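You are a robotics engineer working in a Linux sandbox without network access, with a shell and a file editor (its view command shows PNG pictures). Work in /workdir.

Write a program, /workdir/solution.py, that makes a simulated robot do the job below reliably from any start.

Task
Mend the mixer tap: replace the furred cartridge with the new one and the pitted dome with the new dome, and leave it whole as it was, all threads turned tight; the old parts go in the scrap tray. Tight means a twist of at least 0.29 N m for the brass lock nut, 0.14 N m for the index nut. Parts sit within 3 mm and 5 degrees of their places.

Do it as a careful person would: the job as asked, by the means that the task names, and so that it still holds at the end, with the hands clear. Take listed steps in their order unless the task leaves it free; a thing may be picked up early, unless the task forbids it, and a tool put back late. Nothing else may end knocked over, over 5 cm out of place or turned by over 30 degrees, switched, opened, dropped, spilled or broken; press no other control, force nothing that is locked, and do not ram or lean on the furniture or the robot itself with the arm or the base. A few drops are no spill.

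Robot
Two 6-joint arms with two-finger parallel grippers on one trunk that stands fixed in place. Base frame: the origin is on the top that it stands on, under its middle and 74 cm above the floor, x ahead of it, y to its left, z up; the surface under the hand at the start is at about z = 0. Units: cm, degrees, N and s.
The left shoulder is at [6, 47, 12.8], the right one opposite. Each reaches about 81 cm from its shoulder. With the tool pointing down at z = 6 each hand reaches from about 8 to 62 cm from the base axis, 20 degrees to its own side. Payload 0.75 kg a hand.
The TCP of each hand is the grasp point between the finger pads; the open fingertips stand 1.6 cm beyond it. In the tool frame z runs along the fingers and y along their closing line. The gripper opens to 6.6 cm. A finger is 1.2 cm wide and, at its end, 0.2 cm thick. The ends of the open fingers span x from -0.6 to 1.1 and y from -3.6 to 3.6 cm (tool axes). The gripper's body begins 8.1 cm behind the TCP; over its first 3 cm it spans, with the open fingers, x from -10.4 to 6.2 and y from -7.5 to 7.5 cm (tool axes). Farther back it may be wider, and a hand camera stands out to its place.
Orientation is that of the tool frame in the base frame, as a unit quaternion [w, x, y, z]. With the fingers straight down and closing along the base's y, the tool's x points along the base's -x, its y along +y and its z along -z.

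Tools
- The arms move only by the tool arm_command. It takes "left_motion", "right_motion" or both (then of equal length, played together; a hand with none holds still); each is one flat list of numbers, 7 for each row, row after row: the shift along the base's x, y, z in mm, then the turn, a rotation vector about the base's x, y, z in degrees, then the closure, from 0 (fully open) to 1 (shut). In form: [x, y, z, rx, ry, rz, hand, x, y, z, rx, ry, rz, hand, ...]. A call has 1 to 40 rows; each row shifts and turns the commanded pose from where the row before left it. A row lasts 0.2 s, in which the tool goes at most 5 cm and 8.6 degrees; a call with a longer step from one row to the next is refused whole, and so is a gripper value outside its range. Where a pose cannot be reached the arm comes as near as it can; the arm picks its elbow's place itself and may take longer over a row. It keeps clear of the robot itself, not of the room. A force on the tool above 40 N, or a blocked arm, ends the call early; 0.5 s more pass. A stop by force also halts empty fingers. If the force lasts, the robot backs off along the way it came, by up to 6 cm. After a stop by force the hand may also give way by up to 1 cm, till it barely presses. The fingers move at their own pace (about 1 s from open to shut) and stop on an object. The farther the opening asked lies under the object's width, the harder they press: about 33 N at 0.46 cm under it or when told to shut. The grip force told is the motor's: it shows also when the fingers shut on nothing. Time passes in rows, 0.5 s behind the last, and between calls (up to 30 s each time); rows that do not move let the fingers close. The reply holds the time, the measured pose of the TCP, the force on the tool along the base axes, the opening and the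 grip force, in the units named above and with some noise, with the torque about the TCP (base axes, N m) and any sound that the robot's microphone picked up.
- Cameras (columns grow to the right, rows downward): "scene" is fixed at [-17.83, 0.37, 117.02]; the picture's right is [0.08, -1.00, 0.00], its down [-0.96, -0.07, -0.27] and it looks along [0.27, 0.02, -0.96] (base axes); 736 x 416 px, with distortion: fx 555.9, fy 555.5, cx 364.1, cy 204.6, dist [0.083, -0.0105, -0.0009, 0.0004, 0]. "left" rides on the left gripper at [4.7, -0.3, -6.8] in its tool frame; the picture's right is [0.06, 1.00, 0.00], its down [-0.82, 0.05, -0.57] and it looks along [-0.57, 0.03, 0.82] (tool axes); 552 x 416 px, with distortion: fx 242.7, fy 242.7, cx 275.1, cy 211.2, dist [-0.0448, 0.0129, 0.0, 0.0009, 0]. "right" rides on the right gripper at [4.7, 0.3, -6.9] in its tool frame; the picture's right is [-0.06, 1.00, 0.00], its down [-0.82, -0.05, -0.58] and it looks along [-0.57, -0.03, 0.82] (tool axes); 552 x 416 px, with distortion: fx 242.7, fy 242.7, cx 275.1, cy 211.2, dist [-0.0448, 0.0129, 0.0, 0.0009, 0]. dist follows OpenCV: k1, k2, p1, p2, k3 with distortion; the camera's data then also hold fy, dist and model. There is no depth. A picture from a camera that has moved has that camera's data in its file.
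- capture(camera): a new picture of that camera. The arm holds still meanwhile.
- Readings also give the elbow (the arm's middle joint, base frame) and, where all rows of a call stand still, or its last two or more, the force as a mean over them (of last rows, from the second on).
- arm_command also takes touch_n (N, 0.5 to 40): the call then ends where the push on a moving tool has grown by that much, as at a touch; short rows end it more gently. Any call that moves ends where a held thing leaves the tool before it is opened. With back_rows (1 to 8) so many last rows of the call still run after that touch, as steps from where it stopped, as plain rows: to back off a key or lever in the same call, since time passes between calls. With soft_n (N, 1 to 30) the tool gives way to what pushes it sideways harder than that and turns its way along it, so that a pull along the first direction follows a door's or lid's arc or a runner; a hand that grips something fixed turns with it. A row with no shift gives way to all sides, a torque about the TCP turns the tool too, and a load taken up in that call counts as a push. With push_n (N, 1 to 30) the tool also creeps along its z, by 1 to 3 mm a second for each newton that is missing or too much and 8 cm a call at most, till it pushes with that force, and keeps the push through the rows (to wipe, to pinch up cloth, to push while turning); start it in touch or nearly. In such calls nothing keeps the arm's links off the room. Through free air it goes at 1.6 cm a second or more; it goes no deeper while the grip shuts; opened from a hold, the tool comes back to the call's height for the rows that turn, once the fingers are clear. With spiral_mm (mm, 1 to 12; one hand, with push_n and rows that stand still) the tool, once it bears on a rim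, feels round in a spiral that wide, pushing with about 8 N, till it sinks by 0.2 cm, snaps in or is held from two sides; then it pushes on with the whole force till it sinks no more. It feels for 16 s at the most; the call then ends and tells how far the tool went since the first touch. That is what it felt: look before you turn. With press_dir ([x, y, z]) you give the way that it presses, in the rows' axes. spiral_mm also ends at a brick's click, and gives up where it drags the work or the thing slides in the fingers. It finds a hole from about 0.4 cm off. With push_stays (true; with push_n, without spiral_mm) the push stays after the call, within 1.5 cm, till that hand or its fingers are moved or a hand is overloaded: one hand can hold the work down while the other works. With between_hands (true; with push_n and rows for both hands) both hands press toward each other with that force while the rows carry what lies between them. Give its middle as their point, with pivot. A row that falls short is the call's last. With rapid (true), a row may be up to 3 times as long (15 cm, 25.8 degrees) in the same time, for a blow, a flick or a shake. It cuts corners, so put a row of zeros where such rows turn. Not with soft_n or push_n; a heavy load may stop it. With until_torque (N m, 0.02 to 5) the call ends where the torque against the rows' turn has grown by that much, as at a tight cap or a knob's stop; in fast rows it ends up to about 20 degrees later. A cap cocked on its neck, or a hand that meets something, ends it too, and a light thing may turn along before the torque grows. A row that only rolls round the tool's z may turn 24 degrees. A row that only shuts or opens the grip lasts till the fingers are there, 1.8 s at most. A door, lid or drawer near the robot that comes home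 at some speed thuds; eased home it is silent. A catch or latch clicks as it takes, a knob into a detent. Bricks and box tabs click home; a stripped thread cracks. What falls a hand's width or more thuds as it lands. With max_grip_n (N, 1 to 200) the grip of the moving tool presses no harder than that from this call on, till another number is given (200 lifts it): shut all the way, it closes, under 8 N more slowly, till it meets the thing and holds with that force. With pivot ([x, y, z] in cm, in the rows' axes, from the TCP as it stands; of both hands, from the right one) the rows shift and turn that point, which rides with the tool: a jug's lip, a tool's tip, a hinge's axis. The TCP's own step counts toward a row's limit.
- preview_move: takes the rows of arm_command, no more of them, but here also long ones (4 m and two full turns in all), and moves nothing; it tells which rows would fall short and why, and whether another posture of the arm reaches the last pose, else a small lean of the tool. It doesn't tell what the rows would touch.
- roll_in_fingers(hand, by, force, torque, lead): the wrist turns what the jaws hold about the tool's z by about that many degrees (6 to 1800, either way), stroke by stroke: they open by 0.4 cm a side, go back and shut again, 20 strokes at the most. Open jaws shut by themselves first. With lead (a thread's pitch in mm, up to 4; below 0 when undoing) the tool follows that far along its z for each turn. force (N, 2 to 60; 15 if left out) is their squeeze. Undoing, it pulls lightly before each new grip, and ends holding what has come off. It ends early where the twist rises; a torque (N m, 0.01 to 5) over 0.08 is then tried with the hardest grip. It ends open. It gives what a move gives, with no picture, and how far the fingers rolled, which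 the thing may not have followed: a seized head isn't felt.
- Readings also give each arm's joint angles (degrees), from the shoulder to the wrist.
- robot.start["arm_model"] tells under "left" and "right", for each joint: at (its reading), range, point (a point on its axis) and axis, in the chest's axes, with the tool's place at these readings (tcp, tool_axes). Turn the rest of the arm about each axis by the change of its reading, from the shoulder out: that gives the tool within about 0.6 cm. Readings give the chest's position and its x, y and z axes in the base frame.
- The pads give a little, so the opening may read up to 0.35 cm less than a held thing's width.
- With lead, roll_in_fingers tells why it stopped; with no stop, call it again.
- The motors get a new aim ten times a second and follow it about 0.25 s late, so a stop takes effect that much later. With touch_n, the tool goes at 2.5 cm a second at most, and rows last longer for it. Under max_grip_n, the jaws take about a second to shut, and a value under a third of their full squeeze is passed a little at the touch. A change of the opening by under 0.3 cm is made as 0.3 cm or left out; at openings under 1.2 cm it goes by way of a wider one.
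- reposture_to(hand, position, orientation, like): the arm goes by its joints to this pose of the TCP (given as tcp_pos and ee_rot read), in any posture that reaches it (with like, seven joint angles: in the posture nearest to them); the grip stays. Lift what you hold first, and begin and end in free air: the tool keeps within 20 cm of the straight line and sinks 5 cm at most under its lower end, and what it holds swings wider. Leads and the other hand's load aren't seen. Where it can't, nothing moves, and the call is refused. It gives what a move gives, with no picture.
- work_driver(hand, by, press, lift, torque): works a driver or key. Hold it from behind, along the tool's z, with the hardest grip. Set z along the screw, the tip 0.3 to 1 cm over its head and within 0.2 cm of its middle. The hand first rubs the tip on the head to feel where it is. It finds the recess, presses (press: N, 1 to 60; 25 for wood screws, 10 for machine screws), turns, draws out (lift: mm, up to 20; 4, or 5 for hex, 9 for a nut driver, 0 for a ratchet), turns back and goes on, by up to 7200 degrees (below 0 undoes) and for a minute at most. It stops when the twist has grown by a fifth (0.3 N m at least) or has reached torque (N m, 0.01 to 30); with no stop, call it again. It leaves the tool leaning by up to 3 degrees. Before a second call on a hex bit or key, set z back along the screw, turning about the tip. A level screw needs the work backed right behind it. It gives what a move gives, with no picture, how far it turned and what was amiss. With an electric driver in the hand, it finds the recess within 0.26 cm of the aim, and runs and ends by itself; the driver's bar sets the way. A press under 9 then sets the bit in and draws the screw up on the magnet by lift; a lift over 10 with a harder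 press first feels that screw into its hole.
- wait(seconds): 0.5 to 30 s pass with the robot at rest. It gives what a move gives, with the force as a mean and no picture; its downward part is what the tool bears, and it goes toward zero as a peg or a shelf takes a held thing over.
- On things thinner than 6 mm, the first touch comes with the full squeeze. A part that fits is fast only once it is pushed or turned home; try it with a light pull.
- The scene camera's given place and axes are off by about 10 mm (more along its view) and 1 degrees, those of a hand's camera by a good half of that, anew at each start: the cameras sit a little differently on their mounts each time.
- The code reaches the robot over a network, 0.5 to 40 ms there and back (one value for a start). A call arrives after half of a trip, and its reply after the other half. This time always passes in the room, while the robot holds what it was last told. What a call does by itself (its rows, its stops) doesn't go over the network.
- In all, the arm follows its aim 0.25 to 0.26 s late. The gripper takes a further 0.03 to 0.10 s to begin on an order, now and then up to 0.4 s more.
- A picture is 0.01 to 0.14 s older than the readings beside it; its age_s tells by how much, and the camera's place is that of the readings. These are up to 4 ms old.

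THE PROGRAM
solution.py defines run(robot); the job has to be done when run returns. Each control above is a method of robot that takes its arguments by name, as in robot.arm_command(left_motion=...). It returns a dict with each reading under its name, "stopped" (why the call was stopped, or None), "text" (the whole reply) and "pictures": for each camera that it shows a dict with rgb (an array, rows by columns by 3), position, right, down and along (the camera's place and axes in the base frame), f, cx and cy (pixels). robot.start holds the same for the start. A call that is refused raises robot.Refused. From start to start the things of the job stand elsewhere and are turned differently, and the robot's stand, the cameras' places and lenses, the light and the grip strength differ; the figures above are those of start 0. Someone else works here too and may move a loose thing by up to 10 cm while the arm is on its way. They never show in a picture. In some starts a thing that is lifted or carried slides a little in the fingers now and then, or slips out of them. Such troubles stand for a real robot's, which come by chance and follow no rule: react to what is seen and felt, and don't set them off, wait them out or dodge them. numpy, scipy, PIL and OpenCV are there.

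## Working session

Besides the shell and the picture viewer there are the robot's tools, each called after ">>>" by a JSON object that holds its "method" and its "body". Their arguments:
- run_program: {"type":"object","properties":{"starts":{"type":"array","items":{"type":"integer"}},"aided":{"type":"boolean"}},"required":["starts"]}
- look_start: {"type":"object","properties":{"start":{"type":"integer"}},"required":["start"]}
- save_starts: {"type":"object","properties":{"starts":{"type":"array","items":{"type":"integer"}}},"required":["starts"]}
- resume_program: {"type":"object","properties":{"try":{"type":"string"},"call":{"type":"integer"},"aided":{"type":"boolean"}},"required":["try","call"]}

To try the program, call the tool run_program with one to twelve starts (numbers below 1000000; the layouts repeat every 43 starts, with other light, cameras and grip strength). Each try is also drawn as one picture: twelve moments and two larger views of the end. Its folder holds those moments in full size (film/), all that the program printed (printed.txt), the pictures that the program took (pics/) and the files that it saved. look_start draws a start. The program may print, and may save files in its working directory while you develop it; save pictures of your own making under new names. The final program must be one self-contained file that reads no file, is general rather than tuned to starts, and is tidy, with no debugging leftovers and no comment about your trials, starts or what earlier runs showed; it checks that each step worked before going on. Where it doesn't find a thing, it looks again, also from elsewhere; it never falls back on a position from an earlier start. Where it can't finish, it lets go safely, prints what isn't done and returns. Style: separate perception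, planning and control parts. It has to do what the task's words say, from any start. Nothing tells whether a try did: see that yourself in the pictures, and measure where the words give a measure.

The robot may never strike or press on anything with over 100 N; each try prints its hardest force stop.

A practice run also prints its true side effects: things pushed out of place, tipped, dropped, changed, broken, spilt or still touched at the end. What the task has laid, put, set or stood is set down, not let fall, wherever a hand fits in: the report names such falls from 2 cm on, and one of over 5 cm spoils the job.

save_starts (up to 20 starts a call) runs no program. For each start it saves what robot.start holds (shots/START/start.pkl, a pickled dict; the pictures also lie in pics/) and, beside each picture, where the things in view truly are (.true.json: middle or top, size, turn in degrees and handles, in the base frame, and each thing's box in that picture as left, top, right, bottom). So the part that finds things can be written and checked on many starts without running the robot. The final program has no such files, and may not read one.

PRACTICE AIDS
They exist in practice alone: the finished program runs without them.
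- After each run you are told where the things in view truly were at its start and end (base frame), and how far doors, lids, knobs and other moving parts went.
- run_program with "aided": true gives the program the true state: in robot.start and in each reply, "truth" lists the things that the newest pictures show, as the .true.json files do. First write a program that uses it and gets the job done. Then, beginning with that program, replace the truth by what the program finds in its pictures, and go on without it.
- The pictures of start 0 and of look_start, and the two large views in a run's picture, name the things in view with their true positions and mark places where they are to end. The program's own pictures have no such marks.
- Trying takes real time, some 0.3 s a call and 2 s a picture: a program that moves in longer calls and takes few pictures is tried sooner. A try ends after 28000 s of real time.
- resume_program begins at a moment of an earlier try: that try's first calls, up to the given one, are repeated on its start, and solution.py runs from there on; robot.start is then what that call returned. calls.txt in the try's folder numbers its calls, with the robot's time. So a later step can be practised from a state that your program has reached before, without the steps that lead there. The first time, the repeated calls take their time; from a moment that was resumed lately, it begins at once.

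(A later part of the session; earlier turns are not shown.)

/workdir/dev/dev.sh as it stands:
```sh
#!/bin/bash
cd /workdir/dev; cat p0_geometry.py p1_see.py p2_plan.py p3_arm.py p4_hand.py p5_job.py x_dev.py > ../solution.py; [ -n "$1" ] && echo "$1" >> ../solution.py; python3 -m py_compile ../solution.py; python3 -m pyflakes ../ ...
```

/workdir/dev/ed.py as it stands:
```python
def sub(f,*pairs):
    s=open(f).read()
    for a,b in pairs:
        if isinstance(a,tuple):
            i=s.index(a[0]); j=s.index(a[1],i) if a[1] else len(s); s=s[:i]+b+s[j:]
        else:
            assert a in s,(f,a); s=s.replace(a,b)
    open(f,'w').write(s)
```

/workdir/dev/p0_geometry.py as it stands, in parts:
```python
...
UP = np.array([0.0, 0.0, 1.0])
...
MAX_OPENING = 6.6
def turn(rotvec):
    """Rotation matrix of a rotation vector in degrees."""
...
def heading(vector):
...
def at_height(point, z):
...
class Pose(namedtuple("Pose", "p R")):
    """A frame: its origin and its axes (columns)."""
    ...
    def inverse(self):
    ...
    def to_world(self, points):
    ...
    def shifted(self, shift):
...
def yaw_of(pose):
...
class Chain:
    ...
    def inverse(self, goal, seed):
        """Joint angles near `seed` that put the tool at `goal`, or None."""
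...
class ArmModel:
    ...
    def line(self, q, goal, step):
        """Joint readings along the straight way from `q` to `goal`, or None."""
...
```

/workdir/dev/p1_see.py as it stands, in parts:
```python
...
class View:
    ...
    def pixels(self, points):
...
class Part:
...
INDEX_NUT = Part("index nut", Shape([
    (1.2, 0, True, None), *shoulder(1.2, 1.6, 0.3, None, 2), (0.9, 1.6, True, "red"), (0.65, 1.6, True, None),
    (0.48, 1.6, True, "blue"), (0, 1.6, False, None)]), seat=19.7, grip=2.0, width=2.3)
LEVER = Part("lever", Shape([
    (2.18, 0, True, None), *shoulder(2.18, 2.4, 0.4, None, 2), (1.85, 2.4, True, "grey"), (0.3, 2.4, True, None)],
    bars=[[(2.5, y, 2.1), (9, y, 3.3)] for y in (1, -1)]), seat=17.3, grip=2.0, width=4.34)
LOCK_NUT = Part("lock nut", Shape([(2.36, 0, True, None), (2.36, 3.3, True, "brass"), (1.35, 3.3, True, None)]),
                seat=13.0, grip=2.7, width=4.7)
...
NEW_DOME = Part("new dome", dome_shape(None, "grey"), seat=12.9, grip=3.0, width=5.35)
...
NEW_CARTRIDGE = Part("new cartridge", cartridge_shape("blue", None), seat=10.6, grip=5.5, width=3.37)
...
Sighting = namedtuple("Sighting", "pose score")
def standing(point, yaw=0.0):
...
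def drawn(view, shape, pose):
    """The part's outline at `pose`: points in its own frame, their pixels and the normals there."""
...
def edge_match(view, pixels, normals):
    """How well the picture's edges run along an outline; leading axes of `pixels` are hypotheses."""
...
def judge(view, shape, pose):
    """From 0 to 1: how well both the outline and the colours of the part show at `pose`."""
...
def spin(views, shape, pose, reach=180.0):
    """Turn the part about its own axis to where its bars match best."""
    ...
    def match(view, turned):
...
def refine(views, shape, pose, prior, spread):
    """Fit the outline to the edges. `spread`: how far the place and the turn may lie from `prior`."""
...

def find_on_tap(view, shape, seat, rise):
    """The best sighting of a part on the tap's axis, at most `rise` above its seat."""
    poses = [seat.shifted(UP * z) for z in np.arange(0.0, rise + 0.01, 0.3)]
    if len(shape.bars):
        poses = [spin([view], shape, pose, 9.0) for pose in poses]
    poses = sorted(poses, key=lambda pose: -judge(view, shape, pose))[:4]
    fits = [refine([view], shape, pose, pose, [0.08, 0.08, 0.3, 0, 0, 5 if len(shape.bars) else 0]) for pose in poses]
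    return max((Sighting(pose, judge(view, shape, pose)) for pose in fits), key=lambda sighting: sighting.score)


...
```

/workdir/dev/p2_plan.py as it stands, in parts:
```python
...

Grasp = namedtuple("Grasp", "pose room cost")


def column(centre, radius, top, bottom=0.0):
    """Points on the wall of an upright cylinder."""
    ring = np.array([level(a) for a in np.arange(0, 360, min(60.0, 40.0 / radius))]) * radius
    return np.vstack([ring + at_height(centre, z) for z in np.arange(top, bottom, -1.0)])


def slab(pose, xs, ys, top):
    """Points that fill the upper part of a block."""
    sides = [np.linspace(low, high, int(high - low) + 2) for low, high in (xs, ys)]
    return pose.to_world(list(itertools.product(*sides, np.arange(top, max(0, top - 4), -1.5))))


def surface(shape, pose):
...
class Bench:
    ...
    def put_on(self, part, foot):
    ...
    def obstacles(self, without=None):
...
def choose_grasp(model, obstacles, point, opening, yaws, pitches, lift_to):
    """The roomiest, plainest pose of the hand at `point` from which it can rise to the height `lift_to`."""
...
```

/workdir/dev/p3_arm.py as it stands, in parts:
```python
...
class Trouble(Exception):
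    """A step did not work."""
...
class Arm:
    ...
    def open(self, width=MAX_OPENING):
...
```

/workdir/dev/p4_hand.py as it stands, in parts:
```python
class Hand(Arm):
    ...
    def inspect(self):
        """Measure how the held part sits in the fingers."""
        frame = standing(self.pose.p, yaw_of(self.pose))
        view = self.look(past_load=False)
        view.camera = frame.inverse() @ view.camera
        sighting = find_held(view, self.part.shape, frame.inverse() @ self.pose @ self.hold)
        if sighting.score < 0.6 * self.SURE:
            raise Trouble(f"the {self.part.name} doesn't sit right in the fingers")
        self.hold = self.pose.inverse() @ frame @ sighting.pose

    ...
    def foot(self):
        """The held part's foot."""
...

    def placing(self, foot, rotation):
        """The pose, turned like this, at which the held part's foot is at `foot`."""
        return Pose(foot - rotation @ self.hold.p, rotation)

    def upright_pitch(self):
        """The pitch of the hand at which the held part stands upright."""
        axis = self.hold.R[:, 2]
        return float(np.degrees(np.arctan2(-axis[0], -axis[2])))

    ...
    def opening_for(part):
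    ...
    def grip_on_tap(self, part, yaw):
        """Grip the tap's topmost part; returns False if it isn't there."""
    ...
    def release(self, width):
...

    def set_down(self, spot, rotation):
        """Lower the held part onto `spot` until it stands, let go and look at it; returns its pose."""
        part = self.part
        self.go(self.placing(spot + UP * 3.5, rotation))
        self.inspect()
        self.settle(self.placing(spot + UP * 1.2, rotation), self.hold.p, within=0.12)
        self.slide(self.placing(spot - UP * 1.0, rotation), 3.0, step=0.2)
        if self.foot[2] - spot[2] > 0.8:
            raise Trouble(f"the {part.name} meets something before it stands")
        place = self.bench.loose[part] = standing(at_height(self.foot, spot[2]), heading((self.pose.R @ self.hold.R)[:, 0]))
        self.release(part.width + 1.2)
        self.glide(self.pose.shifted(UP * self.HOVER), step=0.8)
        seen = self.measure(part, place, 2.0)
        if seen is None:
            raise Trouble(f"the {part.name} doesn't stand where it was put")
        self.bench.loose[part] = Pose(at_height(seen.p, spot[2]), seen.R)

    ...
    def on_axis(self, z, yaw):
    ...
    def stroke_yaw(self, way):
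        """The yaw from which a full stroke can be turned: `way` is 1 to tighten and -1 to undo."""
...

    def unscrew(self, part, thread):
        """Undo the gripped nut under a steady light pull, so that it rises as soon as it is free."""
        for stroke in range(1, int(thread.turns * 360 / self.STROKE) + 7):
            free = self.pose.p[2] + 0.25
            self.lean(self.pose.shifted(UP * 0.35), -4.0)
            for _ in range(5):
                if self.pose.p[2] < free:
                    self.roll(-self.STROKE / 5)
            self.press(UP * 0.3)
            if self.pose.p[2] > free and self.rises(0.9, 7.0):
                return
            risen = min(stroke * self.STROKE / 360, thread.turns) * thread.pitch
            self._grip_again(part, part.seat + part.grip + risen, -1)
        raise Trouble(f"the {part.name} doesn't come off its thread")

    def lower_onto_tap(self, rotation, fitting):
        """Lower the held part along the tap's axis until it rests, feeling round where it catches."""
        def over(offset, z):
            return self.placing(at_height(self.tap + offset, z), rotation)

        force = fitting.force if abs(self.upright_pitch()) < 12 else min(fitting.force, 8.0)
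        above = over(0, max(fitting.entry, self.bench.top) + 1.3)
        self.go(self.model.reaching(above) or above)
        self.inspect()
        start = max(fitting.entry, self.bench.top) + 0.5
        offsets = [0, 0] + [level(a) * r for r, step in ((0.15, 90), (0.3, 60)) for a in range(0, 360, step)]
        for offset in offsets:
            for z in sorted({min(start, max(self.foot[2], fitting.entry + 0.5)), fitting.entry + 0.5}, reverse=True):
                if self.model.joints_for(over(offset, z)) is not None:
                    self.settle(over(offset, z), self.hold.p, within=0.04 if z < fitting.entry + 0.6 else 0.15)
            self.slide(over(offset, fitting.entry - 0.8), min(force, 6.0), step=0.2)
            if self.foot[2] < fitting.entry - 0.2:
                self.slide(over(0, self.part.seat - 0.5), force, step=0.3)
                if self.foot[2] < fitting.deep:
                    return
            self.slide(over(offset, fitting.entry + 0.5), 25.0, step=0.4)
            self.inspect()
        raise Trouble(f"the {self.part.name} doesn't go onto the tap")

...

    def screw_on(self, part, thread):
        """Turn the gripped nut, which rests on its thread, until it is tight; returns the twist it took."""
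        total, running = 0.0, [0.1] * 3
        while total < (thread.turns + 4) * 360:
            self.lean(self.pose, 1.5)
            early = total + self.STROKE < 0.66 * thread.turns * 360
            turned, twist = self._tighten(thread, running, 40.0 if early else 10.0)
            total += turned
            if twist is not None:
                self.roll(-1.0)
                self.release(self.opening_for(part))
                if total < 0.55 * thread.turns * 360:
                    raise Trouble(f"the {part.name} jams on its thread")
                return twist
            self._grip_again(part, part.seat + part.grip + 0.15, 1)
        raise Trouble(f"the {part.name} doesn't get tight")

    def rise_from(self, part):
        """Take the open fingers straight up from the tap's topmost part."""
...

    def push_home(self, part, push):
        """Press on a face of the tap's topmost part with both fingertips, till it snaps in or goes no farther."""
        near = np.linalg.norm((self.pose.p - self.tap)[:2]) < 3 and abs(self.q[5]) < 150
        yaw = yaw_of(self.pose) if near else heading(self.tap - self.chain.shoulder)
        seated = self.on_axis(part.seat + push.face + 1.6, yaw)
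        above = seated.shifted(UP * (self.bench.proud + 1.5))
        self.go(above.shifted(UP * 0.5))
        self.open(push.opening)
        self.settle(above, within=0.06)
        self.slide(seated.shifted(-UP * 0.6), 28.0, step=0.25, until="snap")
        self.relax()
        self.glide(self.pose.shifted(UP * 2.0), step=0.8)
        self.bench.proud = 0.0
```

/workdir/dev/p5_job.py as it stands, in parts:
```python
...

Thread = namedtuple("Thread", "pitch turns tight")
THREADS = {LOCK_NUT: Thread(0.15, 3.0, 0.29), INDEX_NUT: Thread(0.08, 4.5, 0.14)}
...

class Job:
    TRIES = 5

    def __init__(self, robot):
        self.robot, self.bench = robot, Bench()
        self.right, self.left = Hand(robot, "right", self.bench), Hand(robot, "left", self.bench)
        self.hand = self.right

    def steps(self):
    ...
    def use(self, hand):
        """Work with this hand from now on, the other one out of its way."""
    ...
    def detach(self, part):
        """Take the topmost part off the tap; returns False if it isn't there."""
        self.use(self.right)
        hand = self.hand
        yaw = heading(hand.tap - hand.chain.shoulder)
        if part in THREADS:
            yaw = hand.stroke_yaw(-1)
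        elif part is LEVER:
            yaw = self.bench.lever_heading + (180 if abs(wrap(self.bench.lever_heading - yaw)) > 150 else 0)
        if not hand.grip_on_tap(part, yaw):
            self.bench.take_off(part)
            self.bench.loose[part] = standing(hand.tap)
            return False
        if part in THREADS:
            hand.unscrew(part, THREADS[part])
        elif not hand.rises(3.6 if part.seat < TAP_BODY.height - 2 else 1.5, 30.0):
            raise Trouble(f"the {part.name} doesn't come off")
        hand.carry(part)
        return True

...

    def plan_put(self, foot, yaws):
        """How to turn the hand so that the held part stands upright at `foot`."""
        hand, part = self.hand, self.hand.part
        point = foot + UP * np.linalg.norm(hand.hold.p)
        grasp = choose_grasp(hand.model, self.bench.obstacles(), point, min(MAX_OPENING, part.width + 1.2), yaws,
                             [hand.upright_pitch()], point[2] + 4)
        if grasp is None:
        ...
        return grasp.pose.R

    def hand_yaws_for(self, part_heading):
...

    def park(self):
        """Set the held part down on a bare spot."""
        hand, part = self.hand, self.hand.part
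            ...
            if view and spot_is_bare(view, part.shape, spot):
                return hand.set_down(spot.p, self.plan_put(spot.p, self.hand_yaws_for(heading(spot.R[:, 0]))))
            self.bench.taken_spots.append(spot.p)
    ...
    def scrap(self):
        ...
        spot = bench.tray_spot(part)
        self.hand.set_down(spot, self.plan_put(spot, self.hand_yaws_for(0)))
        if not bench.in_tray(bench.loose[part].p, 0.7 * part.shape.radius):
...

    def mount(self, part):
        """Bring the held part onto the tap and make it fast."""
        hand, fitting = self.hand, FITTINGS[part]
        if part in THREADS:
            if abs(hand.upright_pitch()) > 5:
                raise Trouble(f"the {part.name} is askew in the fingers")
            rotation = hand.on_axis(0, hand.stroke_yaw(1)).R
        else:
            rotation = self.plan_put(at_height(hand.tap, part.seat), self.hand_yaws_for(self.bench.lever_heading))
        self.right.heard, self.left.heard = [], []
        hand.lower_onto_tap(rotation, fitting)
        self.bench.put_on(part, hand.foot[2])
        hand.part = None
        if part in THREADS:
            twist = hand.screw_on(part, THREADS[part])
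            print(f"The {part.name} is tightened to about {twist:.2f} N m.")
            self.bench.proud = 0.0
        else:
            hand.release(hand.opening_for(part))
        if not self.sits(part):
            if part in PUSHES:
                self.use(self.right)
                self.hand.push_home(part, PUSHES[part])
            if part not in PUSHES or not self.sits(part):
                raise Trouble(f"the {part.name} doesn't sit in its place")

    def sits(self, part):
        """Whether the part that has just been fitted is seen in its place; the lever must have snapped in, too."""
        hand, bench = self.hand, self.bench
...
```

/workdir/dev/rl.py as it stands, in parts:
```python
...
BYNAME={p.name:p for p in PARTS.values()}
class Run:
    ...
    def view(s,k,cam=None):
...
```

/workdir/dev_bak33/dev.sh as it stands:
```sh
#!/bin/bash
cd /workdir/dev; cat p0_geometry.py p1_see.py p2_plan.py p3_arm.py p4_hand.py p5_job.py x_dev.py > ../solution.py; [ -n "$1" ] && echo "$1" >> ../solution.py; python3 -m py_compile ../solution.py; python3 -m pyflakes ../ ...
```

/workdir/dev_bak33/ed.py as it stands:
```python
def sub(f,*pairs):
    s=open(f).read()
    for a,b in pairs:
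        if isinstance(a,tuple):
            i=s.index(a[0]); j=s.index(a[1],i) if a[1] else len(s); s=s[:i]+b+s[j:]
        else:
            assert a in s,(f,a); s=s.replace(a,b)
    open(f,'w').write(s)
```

View /workdir/dev/view/b.png

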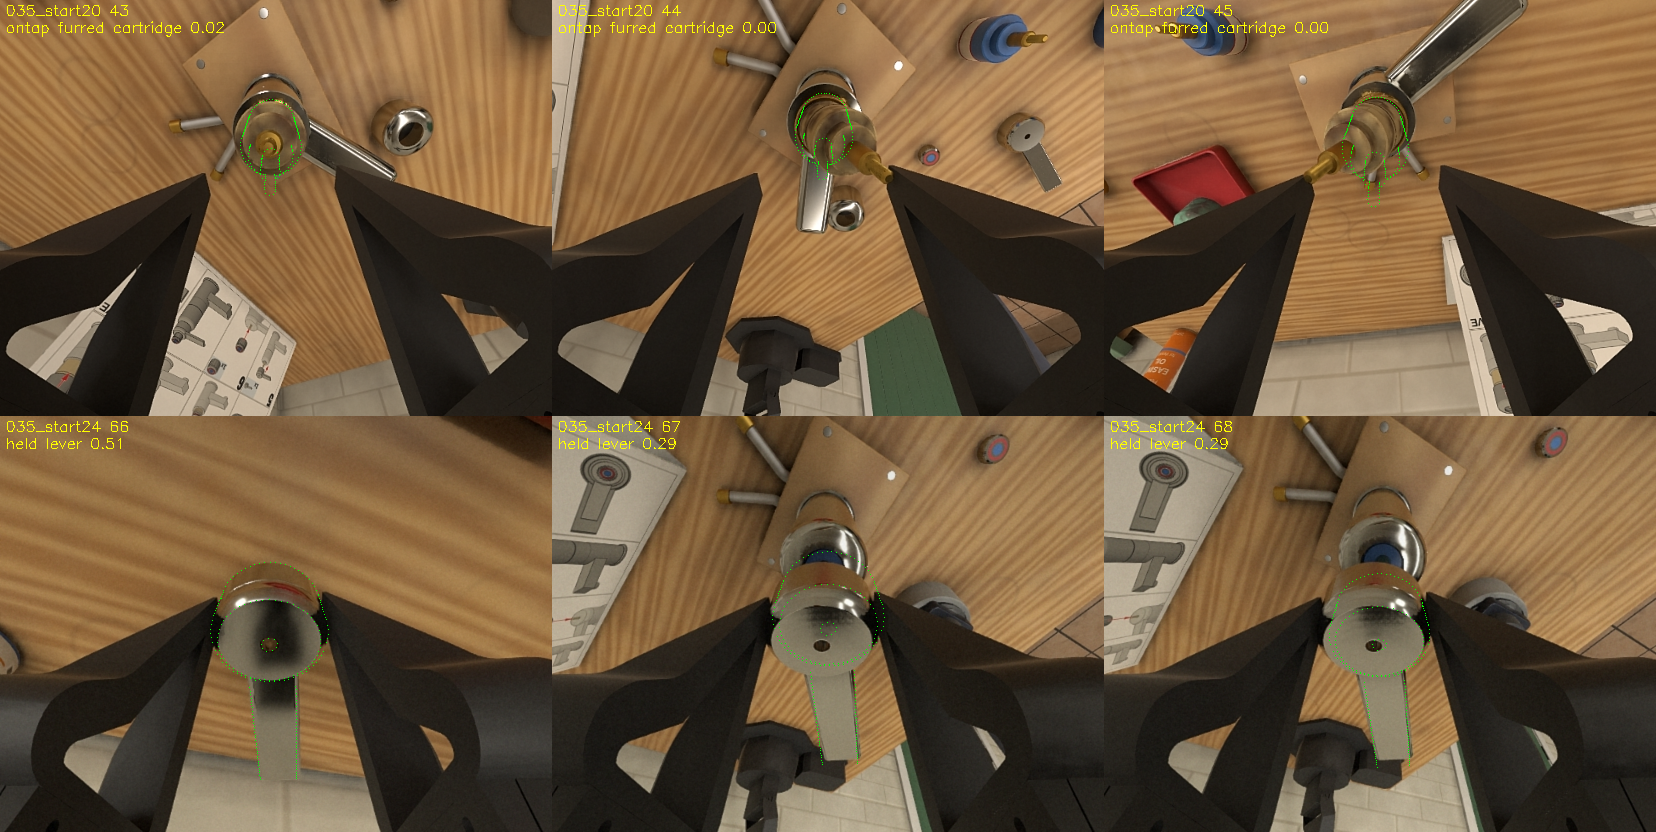

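```bash
cd /workdir/dev && cat > t7.py <<'EOF'
from rl import *
import sys,time
old_find_held=find_held
def find_held(view, shape, expected):
    slides = np.array([(x, 0, z) for x in np.arange(-1.2, 1.21, 0.1) for z in np.arange(-1.8, 1.0, 0.14)])
    swivel = 10 if len(shape.bars) else 0
    sightings = []
    for tilt in (0, 6, -6, 12, -12, 18, -18):
        pose = Pose(np.zeros(3), turn([0, tilt, 0])) @ Pose(expected.p * [1, 0, 1], expected.R)
        for _ in range(2 if swivel else 1):
            points, _, normals = drawn(view, shape, pose)
            scores = edge_match(view, view.pixels(pose.to_world(points) + slides[:, None]), normals)
            pose = pose.shifted(slides[scores.argmax()])
            if swivel:
                pose = spin([view], shape, pose, 15.0)
        pose = refine([view], shape, pose, pose, [1, 0.1, 1, 0.5, 2.0, swivel])
        sightings.append(Sighting(pose, judge(view, shape, pose)))
    return sightings
def tl(p): return np.degrees(np.arctan2(p.R[0,2],p.R[2,2]))
out=[]
for d in sys.argv[1:]:
    R=Run(d.split('/')[-1])
    for m in R.meta:
        if m['kind']=='held':
            v=R.view(m['pic'],m['cam']); sh=BYNAME[m['shape']].shape; t0=time.time()
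            S=find_held(v,sh,Pose(*m['near'])); o=Pose(*m['res'][0][0]); b=max(S,key=lambda s:s.score)
            tt=[t['tilt'] for t in R.vm[m['pic']]['truth'] or [] if m['shape'] in t['name']]
            print(d[-11:],m['pic'],m['shape'][:9].ljust(9),'old %.2f t%.1f'%(m['res'][0][1],tl(o)),'new0 %.2f t%.1f'%(S[0].score,tl(S[0].pose)),np.round(S[0].pose.p-o.p,2),'best %.2f t%.1f'%(b.score,tl(b.pose)),np.round(b.pose.p-o.p,2),'true',tt,'%.1fs'%(time.time()-t0),flush=True)
EOF
nproc; ls -d ../runs/03[45]_* | xargs -P 4 -n 5 python3 t7.py > t7.out; wc -l t7.out; grep 035_start24 t7.out; python3 - <<'EOF'
import re,numpy as np,collections
D=collections.defaultdict(list)
for l in open('/workdir/dev/t7.out'):
    m=re.match(r'(\S+) (\d+) (.{9}) old (\S+) t(\S+) new0 (\S+) t(\S+) \[(.*?)\] best (\S+) t(\S+) \[(.*?)\] true \[(.*?)\]',l)
    g=m.groups(); D[g[2]].append([float(g[3]),float(g[5]),float(g[8]),abs(float(g[4])),abs(float(g[6])),abs(float(g[9])),np.abs(np.array(g[7].split(),float)).max(),np.abs(np.array(g[10].split(),float)).max()])
    if D[g[2]][-1][6]>0.15 or D[g[2]][-1][2]>D[g[2]][-1][1]+0.05: print(l.strip())
for k,v in D.items(): v=np.array(v); print(k,len(v),'min',v.min(0).round(2)[:3],'med',np.median(v,0).round(2),'max',v.max(0).round(2))
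EOF
```

```text
2
399 t7.out
035_start24 22 index nut old 0.78 t0.2 new0 0.78 t0.2 [ 0. -0. -0.] best 0.78 t1.0 [-0.02  0.    0.01] true [1] 0.7s
035_start24 24 index nut old 0.78 t-1.2 new0 0.78 t-1.2 [-0. -0.  0.] best 0.78 t-1.2 [-0. -0.  0.] true [1] 0.7s
035_start24 27 lever     old 0.67 t0.7 new0 0.67 t0.7 [ 0. -0. -0.] best 0.67 t0.8 [-0.01 -0.    0.  ] true [0] 1.0s
035_start24 29 lever     old 0.49 t1.9 new0 0.49 t0.6 [ 0.02 -0.    0.01] best 0.49 t0.6 [ 0.02 -0.    0.01] true [2] 0.8s
035_start24 32 pitted do old 0.81 t1.2 new0 0.81 t1.2 [ 0. -0. -0.] best 0.81 t1.2 [ 0. -0. -0.] true [2] 0.3s
035_start24 35 pitted do old 0.87 t0.6 new0 0.87 t0.6 [ 0. -0.  0.] best 0.87 t0.6 [ 0. -0.  0.] true [1] 0.3s
035_start24 38 lock nut  old 0.69 t1.0 new0 0.69 t1.1 [-0. -0.  0.] best 0.69 t1.1 [-0. -0.  0.] true [0] 0.3s
035_start24 40 lock nut  old 0.70 t0.2 new0 0.70 t0.2 [-0. -0. -0.] best 0.70 t0.2 [-0. -0. -0.] true [1] 0.3s
035_start24 44 furred ca old 0.71 t-0.6 new0 0.70 t-0.7 [-0.   -0.    0.01] best 0.70 t-0.7 [-0.   -0.    0.01] true [0] 0.4s
035_start24 47 furred ca old 0.76 t-0.1 new0 0.76 t-0.1 [ 0. -0. -0.] best 0.76 t-0.1 [ 0. -0. -0.] true [1] 0.7s
035_start24 51 new cartr old 0.76 t-2.1 new0 0.76 t-2.1 [ 0. -0.  0.] best 0.76 t-2.1 [ 0. -0.  0.] true [0] 0.5s
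035_start24 52 new cartr old 0.78 t2.2 new0 0.79 t2.2 [-0.  0. -0.] best 0.79 t2.2 [-0.  0. -0.] true [3] 0.3s
035_start24 56 lock nut  old 0.71 t0.9 new0 0.71 t0.9 [ 0. -0. -0.] best 0.71 t0.9 [ 0. -0. -0.] true [0] 0.3s
035_start24 57 lock nut  old 0.74 t2.8 new0 0.74 t2.8 [-0.  0. -0.] best 0.74 t2.8 [-0.  0. -0.] true [2] 0.3s
035_start24 61 new dome  old 0.72 t-0.7 new0 0.72 t-0.7 [-0.  0. -0.] best 0.73 t-0.9 [ 0.01 -0.01 -0.  ] true [0] 0.3s
035_start24 62 new dome  old 0.65 t0.3 new0 0.65 t0.3 [-0. -0.  0.] best 0.65 t0.3 [-0. -0.  0.] true [1] 0.3s
035_start24 66 lever     old 0.51 t0.8 new0 0.51 t0.7 [0. 0. 0.] best 0.51 t0.7 [0. 0. 0.] true [0] 0.4s
035_start24 67 lever     old 0.29 t0.2 new0 0.44 t2.0 [ 0.71 -0.31 -0.  ] best 0.56 t6.5 [ 0.11 -0.27  0.56] true [6] 0.4s
035_start24 68 lever     old 0.29 t-0.6 new0 0.39 t1.5 [-0.9  -0.1   0.84] best 0.57 t6.5 [-1.06 -0.17  0.99] true [6] 0.4s
035_start24 79 lever     old 0.75 t-0.0 new0 0.75 t-0.1 [ 0.01  0.   -0.01] best 0.75 t-0.1 [ 0.01  0.   -0.01] true [0] 0.4s
035_start24 80 lever     old 0.65 t4.3 new0 0.64 t4.9 [-0.05 -0.02  0.03] best 0.64 t4.9 [-0.05 -0.02  0.03] true [5] 0.4s
035_start24 87 index nut old 0.74 t-0.3 new0 0.74 t-0.2 [-0.  0.  0.] best 0.74 t-0.2 [-0.  0.  0.] true [0] 0.3s
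035_start24 88 index nut old 0.68 t-0.2 new0 0.68 t-0.2 [-0.  0.  0.] best 0.68 t-0.2 [-0.  0.  0.] true [0] 0.3s
034_start11 27 lever     old 0.52 t4.6 new0 0.40 t0.5 [0.01 0.02 0.07] best 0.65 t7.4 [-0.06  0.02  0.05] true [7] 1.0s
035_start24 67 lever     old 0.29 t0.2 new0 0.44 t2.0 [ 0.71 -0.31 -0.  ] best 0.56 t6.5 [ 0.11 -0.27  0.56] true [6] 0.4s
035_start24 68 lever     old 0.29 t-0.6 new0 0.39 t1.5 [-0.9  -0.1   0.84] best 0.57 t6.5 [-1.06 -0.17  0.99] true [6] 0.4s
035_start25 29 lever     old 0.38 t2.7 new0 0.42 t0.8 [ 0.05 -0.01 -0.01] best 0.53 t4.7 [-0.3  -0.04  0.29] true [5] 1.1s
/034_start9 29 lever     old 0.66 t0.8 new0 0.57 t1.8 [ 0.05 -0.02 -0.22] best 0.57 t1.8 [ 0.05 -0.02 -0.22] true [0] 1.0s
035_start20 29 lever     old 0.49 t-0.5 new0 0.80 t4.9 [-0.67 -0.15  0.68] best 0.80 t4.9 [-0.67 -0.15  0.68] true [5] 1.0s
index nut 81 min [0.66 0.66 0.66] med [0.78 0.78 0.78 0.5  0.5  0.5  0.   0.01] max [0.87 0.87 0.87 1.5  1.4  2.3  0.01 0.06]
lever     81 min [0.29 0.39 0.42] med [0.6  0.61 0.61 0.4  0.4  0.5  0.01 0.01] max [0.75 0.8  0.8  4.6  4.9  7.4  0.9  1.06]
pitted do 40 min [0.66 0.67 0.67] med [0.82 0.82 0.82 0.5  0.5  0.5  0.   0.  ] max [0.89 0.89 0.89 4.   4.   4.   0.01 0.02]
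lock nut  80 min [0.59 0.6  0.6 ] med [0.71 0.71 0.71 0.75 0.7  0.7  0.   0.  ] max [ 0.8   0.8   0.8   2.8   2.8  11.5   0.07  0.85]
furred ca 38 min [0.64 0.64 0.64] med [0.71 0.71 0.71 1.05 1.05 1.05 0.01 0.01] max [0.79 0.79 0.79 4.5  4.4  4.4  0.05 0.16]
new cartr 41 min [0.69 0.69 0.69] med [0.78 0.78 0.78 0.6  0.6  0.6  0.   0.01] max [0.83 0.83 0.83 2.6  2.6  2.6  0.06 0.14]
new dome  38 min [0.5 0.5 0.5] med [0.62 0.62 0.62 0.3  0.3  0.3  0.   0.  ] max [0.81 0.81 0.81 4.2  4.2  4.2  0.02 0.02]
```

```bash
cd /workdir/dev && cat > e36.py <<'EOF'
from ed import sub
sub('p1_see.py',
(("def find_held(","def find_on_tap("),
'''def find_held(view, shape, expected):
    """A sighting of the held part, in a level frame at the fingers whose y runs along their closing line.

    The part may have slid across that line or tipped about it."""
    slides = np.array([(x, 0, z) for x in np.arange(-1.2, 1.21, 0.1) for z in np.arange(-1.8, 1.0, 0.14)])
    swivel = 10 if len(shape.bars) else 0
    options = []
    for tilt in (0, 4, -4, 9, -9, 15, -15):
        pose = Pose(np.zeros(3), turn([0, tilt, 0])) @ Pose(expected.p * [1, 0, 1], expected.R)
        for _ in range(2 if swivel else 1):
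            points, _, normals = drawn(view, shape, pose)
            matches = edge_match(view, view.pixels(pose.to_world(points) + slides[:, None]), normals)
            pose = pose.shifted(slides[matches.argmax()])
            if swivel:
                pose = spin([view], shape, pose, 15.0)
        pose = refine([view], shape, pose, pose, [1, 0.1, 1, 0.5, 1.5, swivel])
        options.append((Sighting(pose, judge(view, shape, pose)), abs(tilt)))
    return max(options, key=lambda option: option[0].score - 0.006 * option[1])[0]


'''))
sub('p2_plan.py',
("""Grasp = namedtuple("Grasp", "pose room cost")
""",
'''Grasp = namedtuple("Grasp", "pose room cost")

Thread = namedtuple("Thread", "pitch turns tight")
THREADS = {LOCK_NUT: Thread(0.15, 3.0, 0.29), INDEX_NUT: Thread(0.08, 4.5, 0.14)}

# How a part goes onto the tap: the height at which its foot would catch if it were off centre,
# the height below which it may be let go, and the push that it may take to get there.
Fitting = namedtuple("Fitting", "entry deep force")
FITTINGS = {NEW_CARTRIDGE: Fitting(13.9, 13.65, 22.0), LOCK_NUT: Fitting(15.9, 13.85, 4.0),
            NEW_DOME: Fitting(16.3, 13.3, 5.0), LEVER: Fitting(20.6, 17.7, 10.0), INDEX_NUT: Fitting(20.6, 20.4, 2.0)}

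# Where the fingertips press on a push fit: the height of a face above its foot, and their opening.
Push = namedtuple("Push", "face opening")
PUSHES = {NEW_CARTRIDGE: Push(5.2, 2.75), LEVER: Push(2.4, 1.8)}
'''))
sub('p4_hand.py',
("if sighting.score < 0.6 * self.SURE:","if sighting.score < self.SURE:"),
(("    def placing(","    def upright_pitch"),
'''    def placing(self, foot, turned):
        """The pose at which the held part stands upright at `foot`, with this heading."""
        return standing(foot, turned) @ self.hold.inverse()

'''),
("def set_down(self, spot, rotation):","def set_down(self, spot, turned):"),
("spot + UP * 3.5, rotation)","spot + UP * 3.5, turned)"),
("spot + UP * 1.2, rotation)","spot + UP * 1.2, turned)"),
("spot - UP * 1.0, rotation)","spot - UP * 1.0, turned)"),
("standing(at_height(self.foot, spot[2]), heading((self.pose.R @ self.hold.R)[:, 0]))","standing(at_height(self.foot, spot[2]), turned)"),
("def unscrew(self, part, thread):\n        \"\"\"Undo the gripped nut under a steady light pull, so that it rises as soon as it is free.\"\"\"\n",
 "def unscrew(self, part):\n        \"\"\"Undo the gripped nut under a steady light pull, so that it rises as soon as it is free.\"\"\"\n        thread = THREADS[part]\n"),
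("def lower_onto_tap(self, rotation, fitting):","def lower_onto_tap(self, turned):"),
("""at_height(self.tap + offset, z), rotation)

""","""at_height(self.tap + offset, z), turned)

        fitting = FITTINGS[self.part]
"""),
("                if self.foot[2] < fitting.deep:","                if self.foot[2] < fitting.deep and np.linalg.norm((self.foot - self.tap)[:2]) < 0.7:"),
("""    def screw_on(self, part, thread):
        \"\"\"Turn the gripped nut, which rests on its thread, until it is tight; returns the twist it took.\"\"\"
        total, running = 0.0, [0.1] * 3
""","""    def screw_on(self, part):
        \"\"\"Turn the gripped nut, which rests on its thread, until it is tight; returns the twist it took.\"\"\"
        thread, total, running = THREADS[part], 0.0, [0.1] * 3
"""),
("def push_home(self, part, push):","def push_home(self, part):"),
("        seated = self.on_axis(part.seat + push.face + 1.6, yaw)","        seated = self.on_axis(part.seat + PUSHES[part].face + 1.6, yaw)"),
("self.open(push.opening)","self.open(PUSHES[part].opening)"),
)
sub('p5_job.py',
(("Thread = namedtuple","class Job"),"\n"),
("hand.unscrew(part, THREADS[part])","hand.unscrew(part)"),
(("    def plan_put(","    def park("),
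'''    def plan_put(self, foot, turned=None):
        """The heading that the held part is to have at `foot`: this one, or the one that leaves most room."""
        hand, part = self.hand, self.hand.part
        point = foot + UP * np.linalg.norm(hand.hold.p)
        yaws = np.arange(0, 360, 15) if turned is None else [yaw_of(hand.placing(foot, turned))]
        grasp = choose_grasp(hand.model, self.bench.obstacles(), point, min(MAX_OPENING, part.width + 1.2), yaws,
                             [hand.upright_pitch()], point[2] + 3.5)
        if grasp is None:
            raise Trouble(f"the hand can't bring the {part.name} to its place")
        return heading((grasp.pose.R @ hand.hold.R)[:, 0])

'''),
("self.plan_put(spot.p, self.hand_yaws_for(heading(spot.R[:, 0])))","self.plan_put(spot.p, heading(spot.R[:, 0]) if part is LEVER else None)"),
("self.plan_put(spot, self.hand_yaws_for(0))","self.plan_put(spot)"),
(("    def mount(","    def sits("),
'''    def mount(self, part):
        """Bring the held part onto the tap and make it fast."""
        hand, bench = self.hand, self.bench
        self.right.heard, self.left.heard = [], []
        hand.lower_onto_tap(self.plan_put(at_height(hand.tap, part.seat), bench.lever_heading if part is LEVER else None))
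        bench.put_on(part, hand.foot[2])
        hand.release(hand.opening_for(part))
        if part in THREADS:
            self.tighten(part)
        elif part in PUSHES and not self.sits(part):
            self.use(self.right)
            self.hand.push_home(part)
        elif part in PUSHES:
            return
        if not self.sits(part):
            raise Trouble(f"the {part.name} doesn't sit in its place")

    def tighten(self, part):
        """Grip the nut that rests on its thread squarely, and screw it on."""
        self.hand.rise_from(part)
        self.use(self.right)
        if not self.hand.grip_on_tap(part, self.hand.stroke_yaw(1)):
            raise Trouble(f"the {part.name} is not to be seen on the tap")
        twist = self.hand.screw_on(part)
        self.bench.proud = 0.0
        print(f"The {part.name} is tightened to about {twist:.2f} N m.")

'''),
)
EOF
python3 e36.py; ./dev.sh; grep -n "rotation" p4_hand.py p5_job.py
```

```text
(no output)
```

```bash
cd /workdir/dev && python3 - <<'EOF'
from ed import sub
sub('p5_job.py',
(("        elif part in PUSHES and not self.sits(part):","            raise Trouble(f\"the {part.name} doesn't sit in its place\")"),
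'''        seated = self.sits(part)
        if part in PUSHES and not seated:
            self.use(self.right)
            self.hand.push_home(part)
            seated = self.sits(part)
        if not seated:
'''))
EOF
./dev.sh
```

```text
(no output)
```

>>> {"method": "run_program", "body": {"starts": [28,29,31,32,33,34,35,37,38,24], "aided": true}}

```text
start 28: the program ran to its end; ended at 1237 s after 1138 calls; force stops 0; side effects: none; picture: runs/036_start28/film.png
truly, at the start (base frame, cm): new cartridge middle [10.8, 5.9, 5.0], turned -105.0 degrees; new dome middle [13.1, -10.2, 2.2], turned -142.0 degrees; tap lever middle [22.3, 3.0, 19.0], turned -150.0 degrees; index nut middle [24.0, 0.0, 20.5], turned -150.0 degrees; pitted dome middle [24.0, 0.0, 15.1], turned -150.0 degrees; mixer scrap top [36.7, -24.3, 0.4], turned -64.0 degrees; tap leaflet middle [46.2, 30.4, 13.3], turned -82.0 degrees; scrap tray middle [36.7, -24.3, 1.3], turned -64.0 degrees; large float middle [5.0, -24.0, 1.3], turned -79.0 degrees
truly, at the end (base frame, cm): new dome middle [24.0, 0.0, 15.1], turned -67.0 degrees; tap lever middle [22.3, 3.0, 19.0], turned -151.0 degrees; index nut middle [24.0, 0.0, 20.5], turned -62.0 degrees; furred cartridge middle [32.5, -23.0, 5.4], turned 172.0 degrees; pitted dome middle [39.4, -25.5, 2.6], turned -144.0 degrees; mixer scrap top [36.7, -24.3, 0.4], turned -64.0 degrees; tap leaflet middle [46.2, 30.4, 13.3], turned -82.0 degrees; scrap tray middle [36.7, -24.3, 1.3], turned -64.0 degrees; easing oil cap middle [66.0, -58.0, 15.2], turned -103.0 degrees
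The lock nut is tightened to about 0.54 N m.
The index nut is tightened to about 0.23 N m.
The tap is mended.

start 29: the program ran to its end; ended at 1140 s after 1076 calls; force stops 0; side effects: none; picture: runs/036_start29/film.png
truly, at the start (base frame, cm): new cartridge middle [9.2, 4.0, 5.0], turned -66.0 degrees; new dome middle [28.1, -11.6, 2.2], turned 166.0 degrees; tap lever middle [17.3, 3.0, 19.0], turned -150.0 degrees; index nut middle [19.0, 0.0, 20.5], turned -150.0 degrees; pitted dome middle [19.0, 0.0, 15.1], turned -150.0 degrees; mixer scrap top [14.0, -26.3, 0.4], turned -114.0 degrees; tap leaflet middle [51.3, 29.3, 13.3], turned -101.0 degrees; scrap tray middle [14.0, -26.3, 1.3], turned -114.0 degrees
truly, at the end (base frame, cm): new dome middle [19.1, 0.0, 15.1], turned -119.0 degrees; tap lever middle [17.3, 3.0, 19.0], turned -151.0 degrees; index nut middle [19.0, 0.0, 20.5], turned -64.0 degrees; furred cartridge middle [12.2, -22.4, 5.4], turned -147.0 degrees; pitted dome middle [14.9, -29.2, 2.6], turned -120.0 degrees; mixer scrap top [14.0, -26.3, 0.4], turned -114.0 degrees; tap leaflet middle [51.3, 29.3, 13.3], turned -101.0 degrees; easing oil cap middle [61.0, -58.0, 15.2], turned -103.0 degrees; tap grease lid middle [59.0, -45.0, 4.2], turned -86.0 degrees; scrap tray middle [14.0, -26.3, 1.3], turned -114.0 degrees; easing oil can middle [61.0, -58.0, 8.0], turned -103.0 degrees; tap grease tub middle [59.0, -45.0, 2.4], turned -86.0 degrees
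The lock nut is tightened to about 0.56 N m.
The index nut is tightened to about 0.27 N m.
The tap is mended.

start 31: the program ran to its end; ended at 1193 s after 1117 calls; force stops 0; side effects: none; picture: runs/036_start31/film.png
truly, at the start (base frame, cm): new cartridge middle [9.6, -2.8, 5.0], turned -43.0 degrees; new dome middle [19.6, -4.3, 2.2], turned 163.0 degrees; tap lever middle [27.3, -2.0, 19.0], turned -150.0 degrees; index nut middle [29.0, -5.0, 20.5], turned -150.0 degrees; pitted dome middle [29.0, -5.0, 15.1], turned -150.0 degrees; mixer scrap top [38.2, -35.4, 0.4], turned -96.0 degrees; scrap tray middle [38.2, -35.4, 1.3], turned -96.0 degrees; large float middle [10.0, -29.0, 1.3], turned -79.0 degrees; tap leaflet middle [55.2, 26.4, 13.3], turned -77.0 degrees
truly, at the end (base frame, cm): new dome middle [28.9, -5.0, 15.1], turned -153.0 degrees; tap lever middle [27.2, -2.1, 19.0], turned -148.0 degrees; index nut middle [29.0, -5.0, 20.5], turned -77.0 degrees; furred cartridge middle [35.3, -31.8, 5.4], turned 149.0 degrees; pitted dome middle [40.0, -37.6, 2.6], turned 176.0 degrees; mixer scrap top [38.2, -35.4, 0.4], turned -96.0 degrees; scrap tray middle [38.2, -35.4, 1.3], turned -96.0 degrees; tap leaflet middle [55.2, 26.4, 13.3], turned -77.0 degrees; large float middle [10.0, -29.0, 1.3], turned -79.0 degrees
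The part left the fingers; trying again.
The lock nut is tightened to about 0.55 N m.
The index nut is tightened to about 0.26 N m.
The tap is mended.

start 32: the program ran to its end; ended at 1115 s after 1064 calls; force stops 0; side effects: none; picture: runs/036_start32/film.png
truly, at the start (base frame, cm): new cartridge middle [12.9, -15.0, 5.0], turned 57.0 degrees; new dome middle [39.5, -14.5, 2.2], turned -138.0 degrees; tap lever middle [27.3, -2.0, 19.0], turned -150.0 degrees; index nut middle [29.0, -5.0, 20.5], turned -150.0 degrees; pitted dome middle [29.0, -5.0, 15.1], turned -150.0 degrees; mixer scrap top [32.1, -29.8, 0.4], turned -36.0 degrees; tap leaflet middle [50.1, 35.8, 13.3], turned -85.0 degrees; scrap tray middle [32.1, -29.8, 1.3], turned -36.0 degrees; large float middle [10.0, -29.0, 1.3], turned -79.0 degrees
truly, at the end (base frame, cm): new dome middle [29.0, -5.1, 15.1], turned -18.0 degrees; tap lever middle [27.2, -2.1, 19.0], turned -149.0 degrees; index nut middle [29.0, -5.0, 20.5], turned -77.0 degrees; furred cartridge middle [31.3, -25.5, 5.4], turned -152.0 degrees; pitted dome middle [32.6, -32.8, 2.6], turned 149.0 degrees; mixer scrap top [32.2, -29.8, 0.4], turned -36.0 degrees; tap leaflet middle [50.1, 35.8, 13.3], turned -85.0 degrees; scrap tray middle [32.2, -29.8, 1.3], turned -36.0 degrees; large float middle [10.0, -29.0, 1.3], turned -79.0 degrees
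The lock nut is tightened to about 0.48 N m.
The index nut is tightened to about 0.25 N m.
The tap is mended.

start 33: the program ran to its end; ended at 1203 s after 1138 calls; force stops 0; side effects: none; picture: runs/036_start33/film.png
truly, at the start (base frame, cm): new cartridge middle [20.1, -14.3, 5.0], turned -107.0 degrees; new dome middle [14.8, -2.4, 2.2], turned 89.0 degrees; tap lever middle [22.3, 3.0, 19.0], turned -150.0 degrees; index nut middle [24.0, 0.0, 20.5], turned -150.0 degrees; pitted dome middle [24.0, 0.0, 15.1], turned -150.0 degrees; mixer scrap top [22.2, -29.2, 0.4], turned -56.0 degrees; tap leaflet middle [49.1, 38.3, 13.3], turned -83.0 degrees; scrap tray middle [22.2, -29.2, 1.3], turned -56.0 degrees; large float middle [5.0, -24.0, 1.3], turned -79.0 degrees
truly, at the end (base frame, cm): new dome middle [24.0, 0.0, 15.1], turned 149.0 degrees; tap lever middle [22.3, 2.9, 19.0], turned -150.0 degrees; index nut middle [24.0, 0.0, 20.5], turned -62.0 degrees; furred cartridge middle [23.0, -24.8, 5.4], turned -145.0 degrees; pitted dome middle [21.7, -32.1, 2.6], turned 143.0 degrees; mixer scrap top [22.2, -29.2, 0.4], turned -56.0 degrees; tap leaflet middle [49.1, 38.3, 13.3], turned -83.0 degrees; scrap tray middle [22.2, -29.2, 1.3], turned -56.0 degrees; easing oil cap middle [66.0, -58.0, 15.2], turned -103.0 degrees
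The lock nut is tightened to about 0.66 N m.
The index nut is tightened to about 0.24 N m.
The tap is mended.

start 34: the program ran to its end; ended at 1171 s after 1083 calls; force stops 0; side effects: none; picture: runs/036_start34/film.png
truly, at the start (base frame, cm): new cartridge middle [15.1, -21.8, 5.0], turned 60.0 degrees; new dome middle [13.3, -6.6, 2.2], turned -19.0 degrees; tap lever middle [22.3, 3.0, 19.0], turned -150.0 degrees; index nut middle [24.0, 0.0, 20.5], turned -150.0 degrees; pitted dome middle [24.0, 0.0, 15.1], turned -150.0 degrees; mixer scrap top [35.2, -21.5, 0.4], turned 68.0 degrees; tap leaflet middle [38.8, 43.9, 13.3], turned -71.0 degrees; scrap tray middle [35.2, -21.5, 1.3], turned 68.0 degrees; large float middle [5.0, -24.0, 1.3], turned -79.0 degrees
truly, at the end (base frame, cm): new dome middle [24.1, 0.0, 15.1], turned 71.0 degrees; tap lever middle [22.3, 2.9, 19.0], turned -149.0 degrees; index nut middle [24.0, 0.0, 20.5], turned -78.0 degrees; furred cartridge middle [33.5, -17.4, 5.4], turned -158.0 degrees; pitted dome middle [36.3, -24.4, 2.6], turned 172.0 degrees; mixer scrap top [35.2, -21.5, 0.4], turned 68.0 degrees; tap leaflet middle [38.8, 43.9, 13.3], turned -71.0 degrees; easing oil cap middle [66.0, -58.0, 15.2], turned -103.0 degrees; scrap tray middle [35.2, -21.5, 1.3], turned 68.0 degrees
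The lock nut is tightened to about 0.47 N m.
The index nut is tightened to about 0.23 N m.
The tap is mended.

start 35: the program ran to its end; ended at 1203 s after 1138 calls; force stops 0; side effects: none; picture: runs/036_start35/film.png
truly, at the start (base frame, cm): new cartridge middle [43.5, -6.0, 5.0], turned -169.0 degrees; new dome middle [30.3, -14.8, 2.2], turned 140.0 degrees; tap lever middle [22.3, 3.0, 19.0], turned -150.0 degrees; index nut middle [24.0, 0.0, 20.5], turned -150.0 degrees; pitted dome middle [24.0, 0.0, 15.1], turned -150.0 degrees; mixer scrap top [24.8, -31.8, 0.4], turned -78.0 degrees; tap leaflet middle [42.6, 42.7, 13.3], turned -79.0 degrees; scrap tray middle [24.8, -31.8, 1.3], turned -78.0 degrees; large float middle [5.0, -24.0, 1.3], turned -79.0 degrees
truly, at the end (base frame, cm): new cartridge middle [24.0, -0.1, 15.6], turned -139.0 degrees; new dome middle [24.0, 0.0, 15.1], turned 140.0 degrees; tap lever middle [22.3, 2.9, 19.0], turned -150.0 degrees; index nut middle [24.0, 0.0, 20.5], turned -77.0 degrees; furred cartridge middle [27.3, -27.8, 5.4], turned -159.0 degrees; pitted dome middle [23.2, -34.2, 2.6], turned 111.0 degrees; mixer scrap top [24.8, -31.8, 0.4], turned -78.0 degrees; tap leaflet middle [42.6, 42.7, 13.3], turned -79.0 degrees; scrap tray middle [24.8, -31.8, 1.3], turned -78.0 degrees; easing oil cap middle [66.0, -58.0, 15.2], turned -103.0 degrees
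The lock nut is tightened to about 0.52 N m.
The index nut is tightened to about 0.22 N m.
The tap is mended.

start 37: the program ran to its end; ended at 1160 s after 1106 calls; force stops 0; side effects: none; picture: runs/036_start37/film.png
truly, at the start (base frame, cm): new cartridge middle [44.2, -7.3, 5.0], turned 99.0 degrees; new dome middle [18.5, -5.9, 2.2], turned 170.0 degrees; tap lever middle [27.3, -2.0, 19.0], turned -150.0 degrees; index nut middle [29.0, -5.0, 20.5], turned -150.0 degrees; pitted dome middle [29.0, -5.0, 15.1], turned -150.0 degrees; mixer scrap top [24.6, -38.3, 0.4], turned -90.0 degrees; scrap tray middle [24.6, -38.3, 1.3], turned -90.0 degrees; large float middle [10.0, -29.0, 1.3], turned -79.0 degrees; tap leaflet middle [60.8, 26.0, 13.3], turned -99.0 degrees
truly, at the end (base frame, cm): new dome middle [29.0, -5.1, 15.1], turned 49.0 degrees; tap lever middle [27.2, -2.1, 19.0], turned -148.0 degrees; index nut middle [29.0, -5.0, 20.5], turned -93.0 degrees; furred cartridge middle [27.8, -35.2, 5.4], turned -167.0 degrees; pitted dome middle [22.7, -40.6, 2.6], turned -169.0 degrees; mixer scrap top [24.7, -38.3, 0.4], turned -90.0 degrees; scrap tray middle [24.7, -38.3, 1.3], turned -90.0 degrees; large float middle [10.0, -29.0, 1.3], turned -79.0 degrees; tap leaflet middle [60.8, 26.0, 13.3], turned -99.0 degrees
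The lock nut is tightened to about 0.56 N m.
The index nut is tightened to about 0.27 N m.
The tap is mended.

start 38: the program ran to its end; ended at 1192 s after 1137 calls; force stops 0; side effects: none; picture: runs/036_start38/film.png
truly, at the start (base frame, cm): new cartridge middle [12.6, -3.8, 5.0], turned 123.0 degrees; new dome middle [37.0, -7.7, 2.2], turned 134.0 degrees; tap lever middle [22.3, 3.0, 19.0], turned -150.0 degrees; index nut middle [24.0, 0.0, 20.5], turned -150.0 degrees; pitted dome middle [24.0, 0.0, 15.1], turned -150.0 degrees; mixer scrap top [36.3, -23.4, 0.4], turned -150.0 degrees; tap leaflet middle [46.2, 30.5, 13.3], turned -76.0 degrees; scrap tray middle [36.3, -23.4, 1.3], turned -150.0 degrees; large float middle [5.0, -24.0, 1.3], turned -79.0 degrees
truly, at the end (base frame, cm): new dome middle [24.0, 0.1, 15.1], turned 105.0 degrees; tap lever middle [22.2, 2.9, 19.0], turned -148.0 degrees; index nut middle [24.0, 0.0, 20.5], turned -64.0 degrees; furred cartridge middle [37.4, -18.9, 5.4], turned -140.0 degrees; pitted dome middle [35.3, -26.3, 2.6], turned -140.0 degrees; mixer scrap top [36.3, -23.4, 0.4], turned -150.0 degrees; tap leaflet middle [46.2, 30.5, 13.3], turned -76.0 degrees; scrap tray middle [36.3, -23.4, 1.3], turned -150.0 degrees; easing oil cap middle [66.0, -58.0, 15.2], turned -103.0 degrees
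The lock nut is tightened to about 0.50 N m.
The index nut is tightened to about 0.23 N m.
The tap is mended.

start 24: the program ran to its end; ended at 1145 s after 1071 calls; force stops 0; side effects: none; picture: runs/036_start24/film.png
truly, at the start (base frame, cm): new cartridge middle [18.1, -18.4, 5.0], turned 56.0 degrees; new dome middle [27.1, -14.1, 2.2], turned -56.0 degrees; tap lever middle [17.3, -2.0, 19.0], turned -150.0 degrees; index nut middle [19.0, -5.0, 20.5], turned -150.0 degrees; pitted dome middle [19.0, -5.0, 15.1], turned -150.0 degrees; mixer scrap top [31.9, -27.1, 0.4], turned -91.0 degrees; scrap tray middle [31.9, -27.1, 1.3], turned -91.0 degrees; large float middle [0.0, -29.0, 1.3], turned -79.0 degrees; tap leaflet middle [49.7, 15.4, 13.3], turned -107.0 degrees
truly, at the end (base frame, cm): new dome middle [19.0, -5.0, 15.1], turned 79.0 degrees; tap lever middle [17.2, -2.1, 19.0], turned -149.0 degrees; index nut middle [19.0, -5.0, 20.5], turned -58.0 degrees; furred cartridge middle [28.9, -23.8, 5.4], turned -174.0 degrees; pitted dome middle [34.2, -29.3, 2.6], turned -179.0 degrees; mixer scrap top [31.9, -27.1, 0.4], turned -91.0 degrees; easing oil cap middle [61.0, -63.0, 15.2], turned -103.0 degrees; scrap tray middle [31.9, -27.1, 1.3], turned -91.0 degrees; tap grease lid middle [59.0, -50.0, 4.2], turned -86.0 degrees; tap leaflet middle [49.7, 15.4, 13.3], turned -107.0 degrees
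The lock nut is tightened to about 0.51 N m.
The index nut is tightened to about 0.23 N m.
The tap is mended.
```

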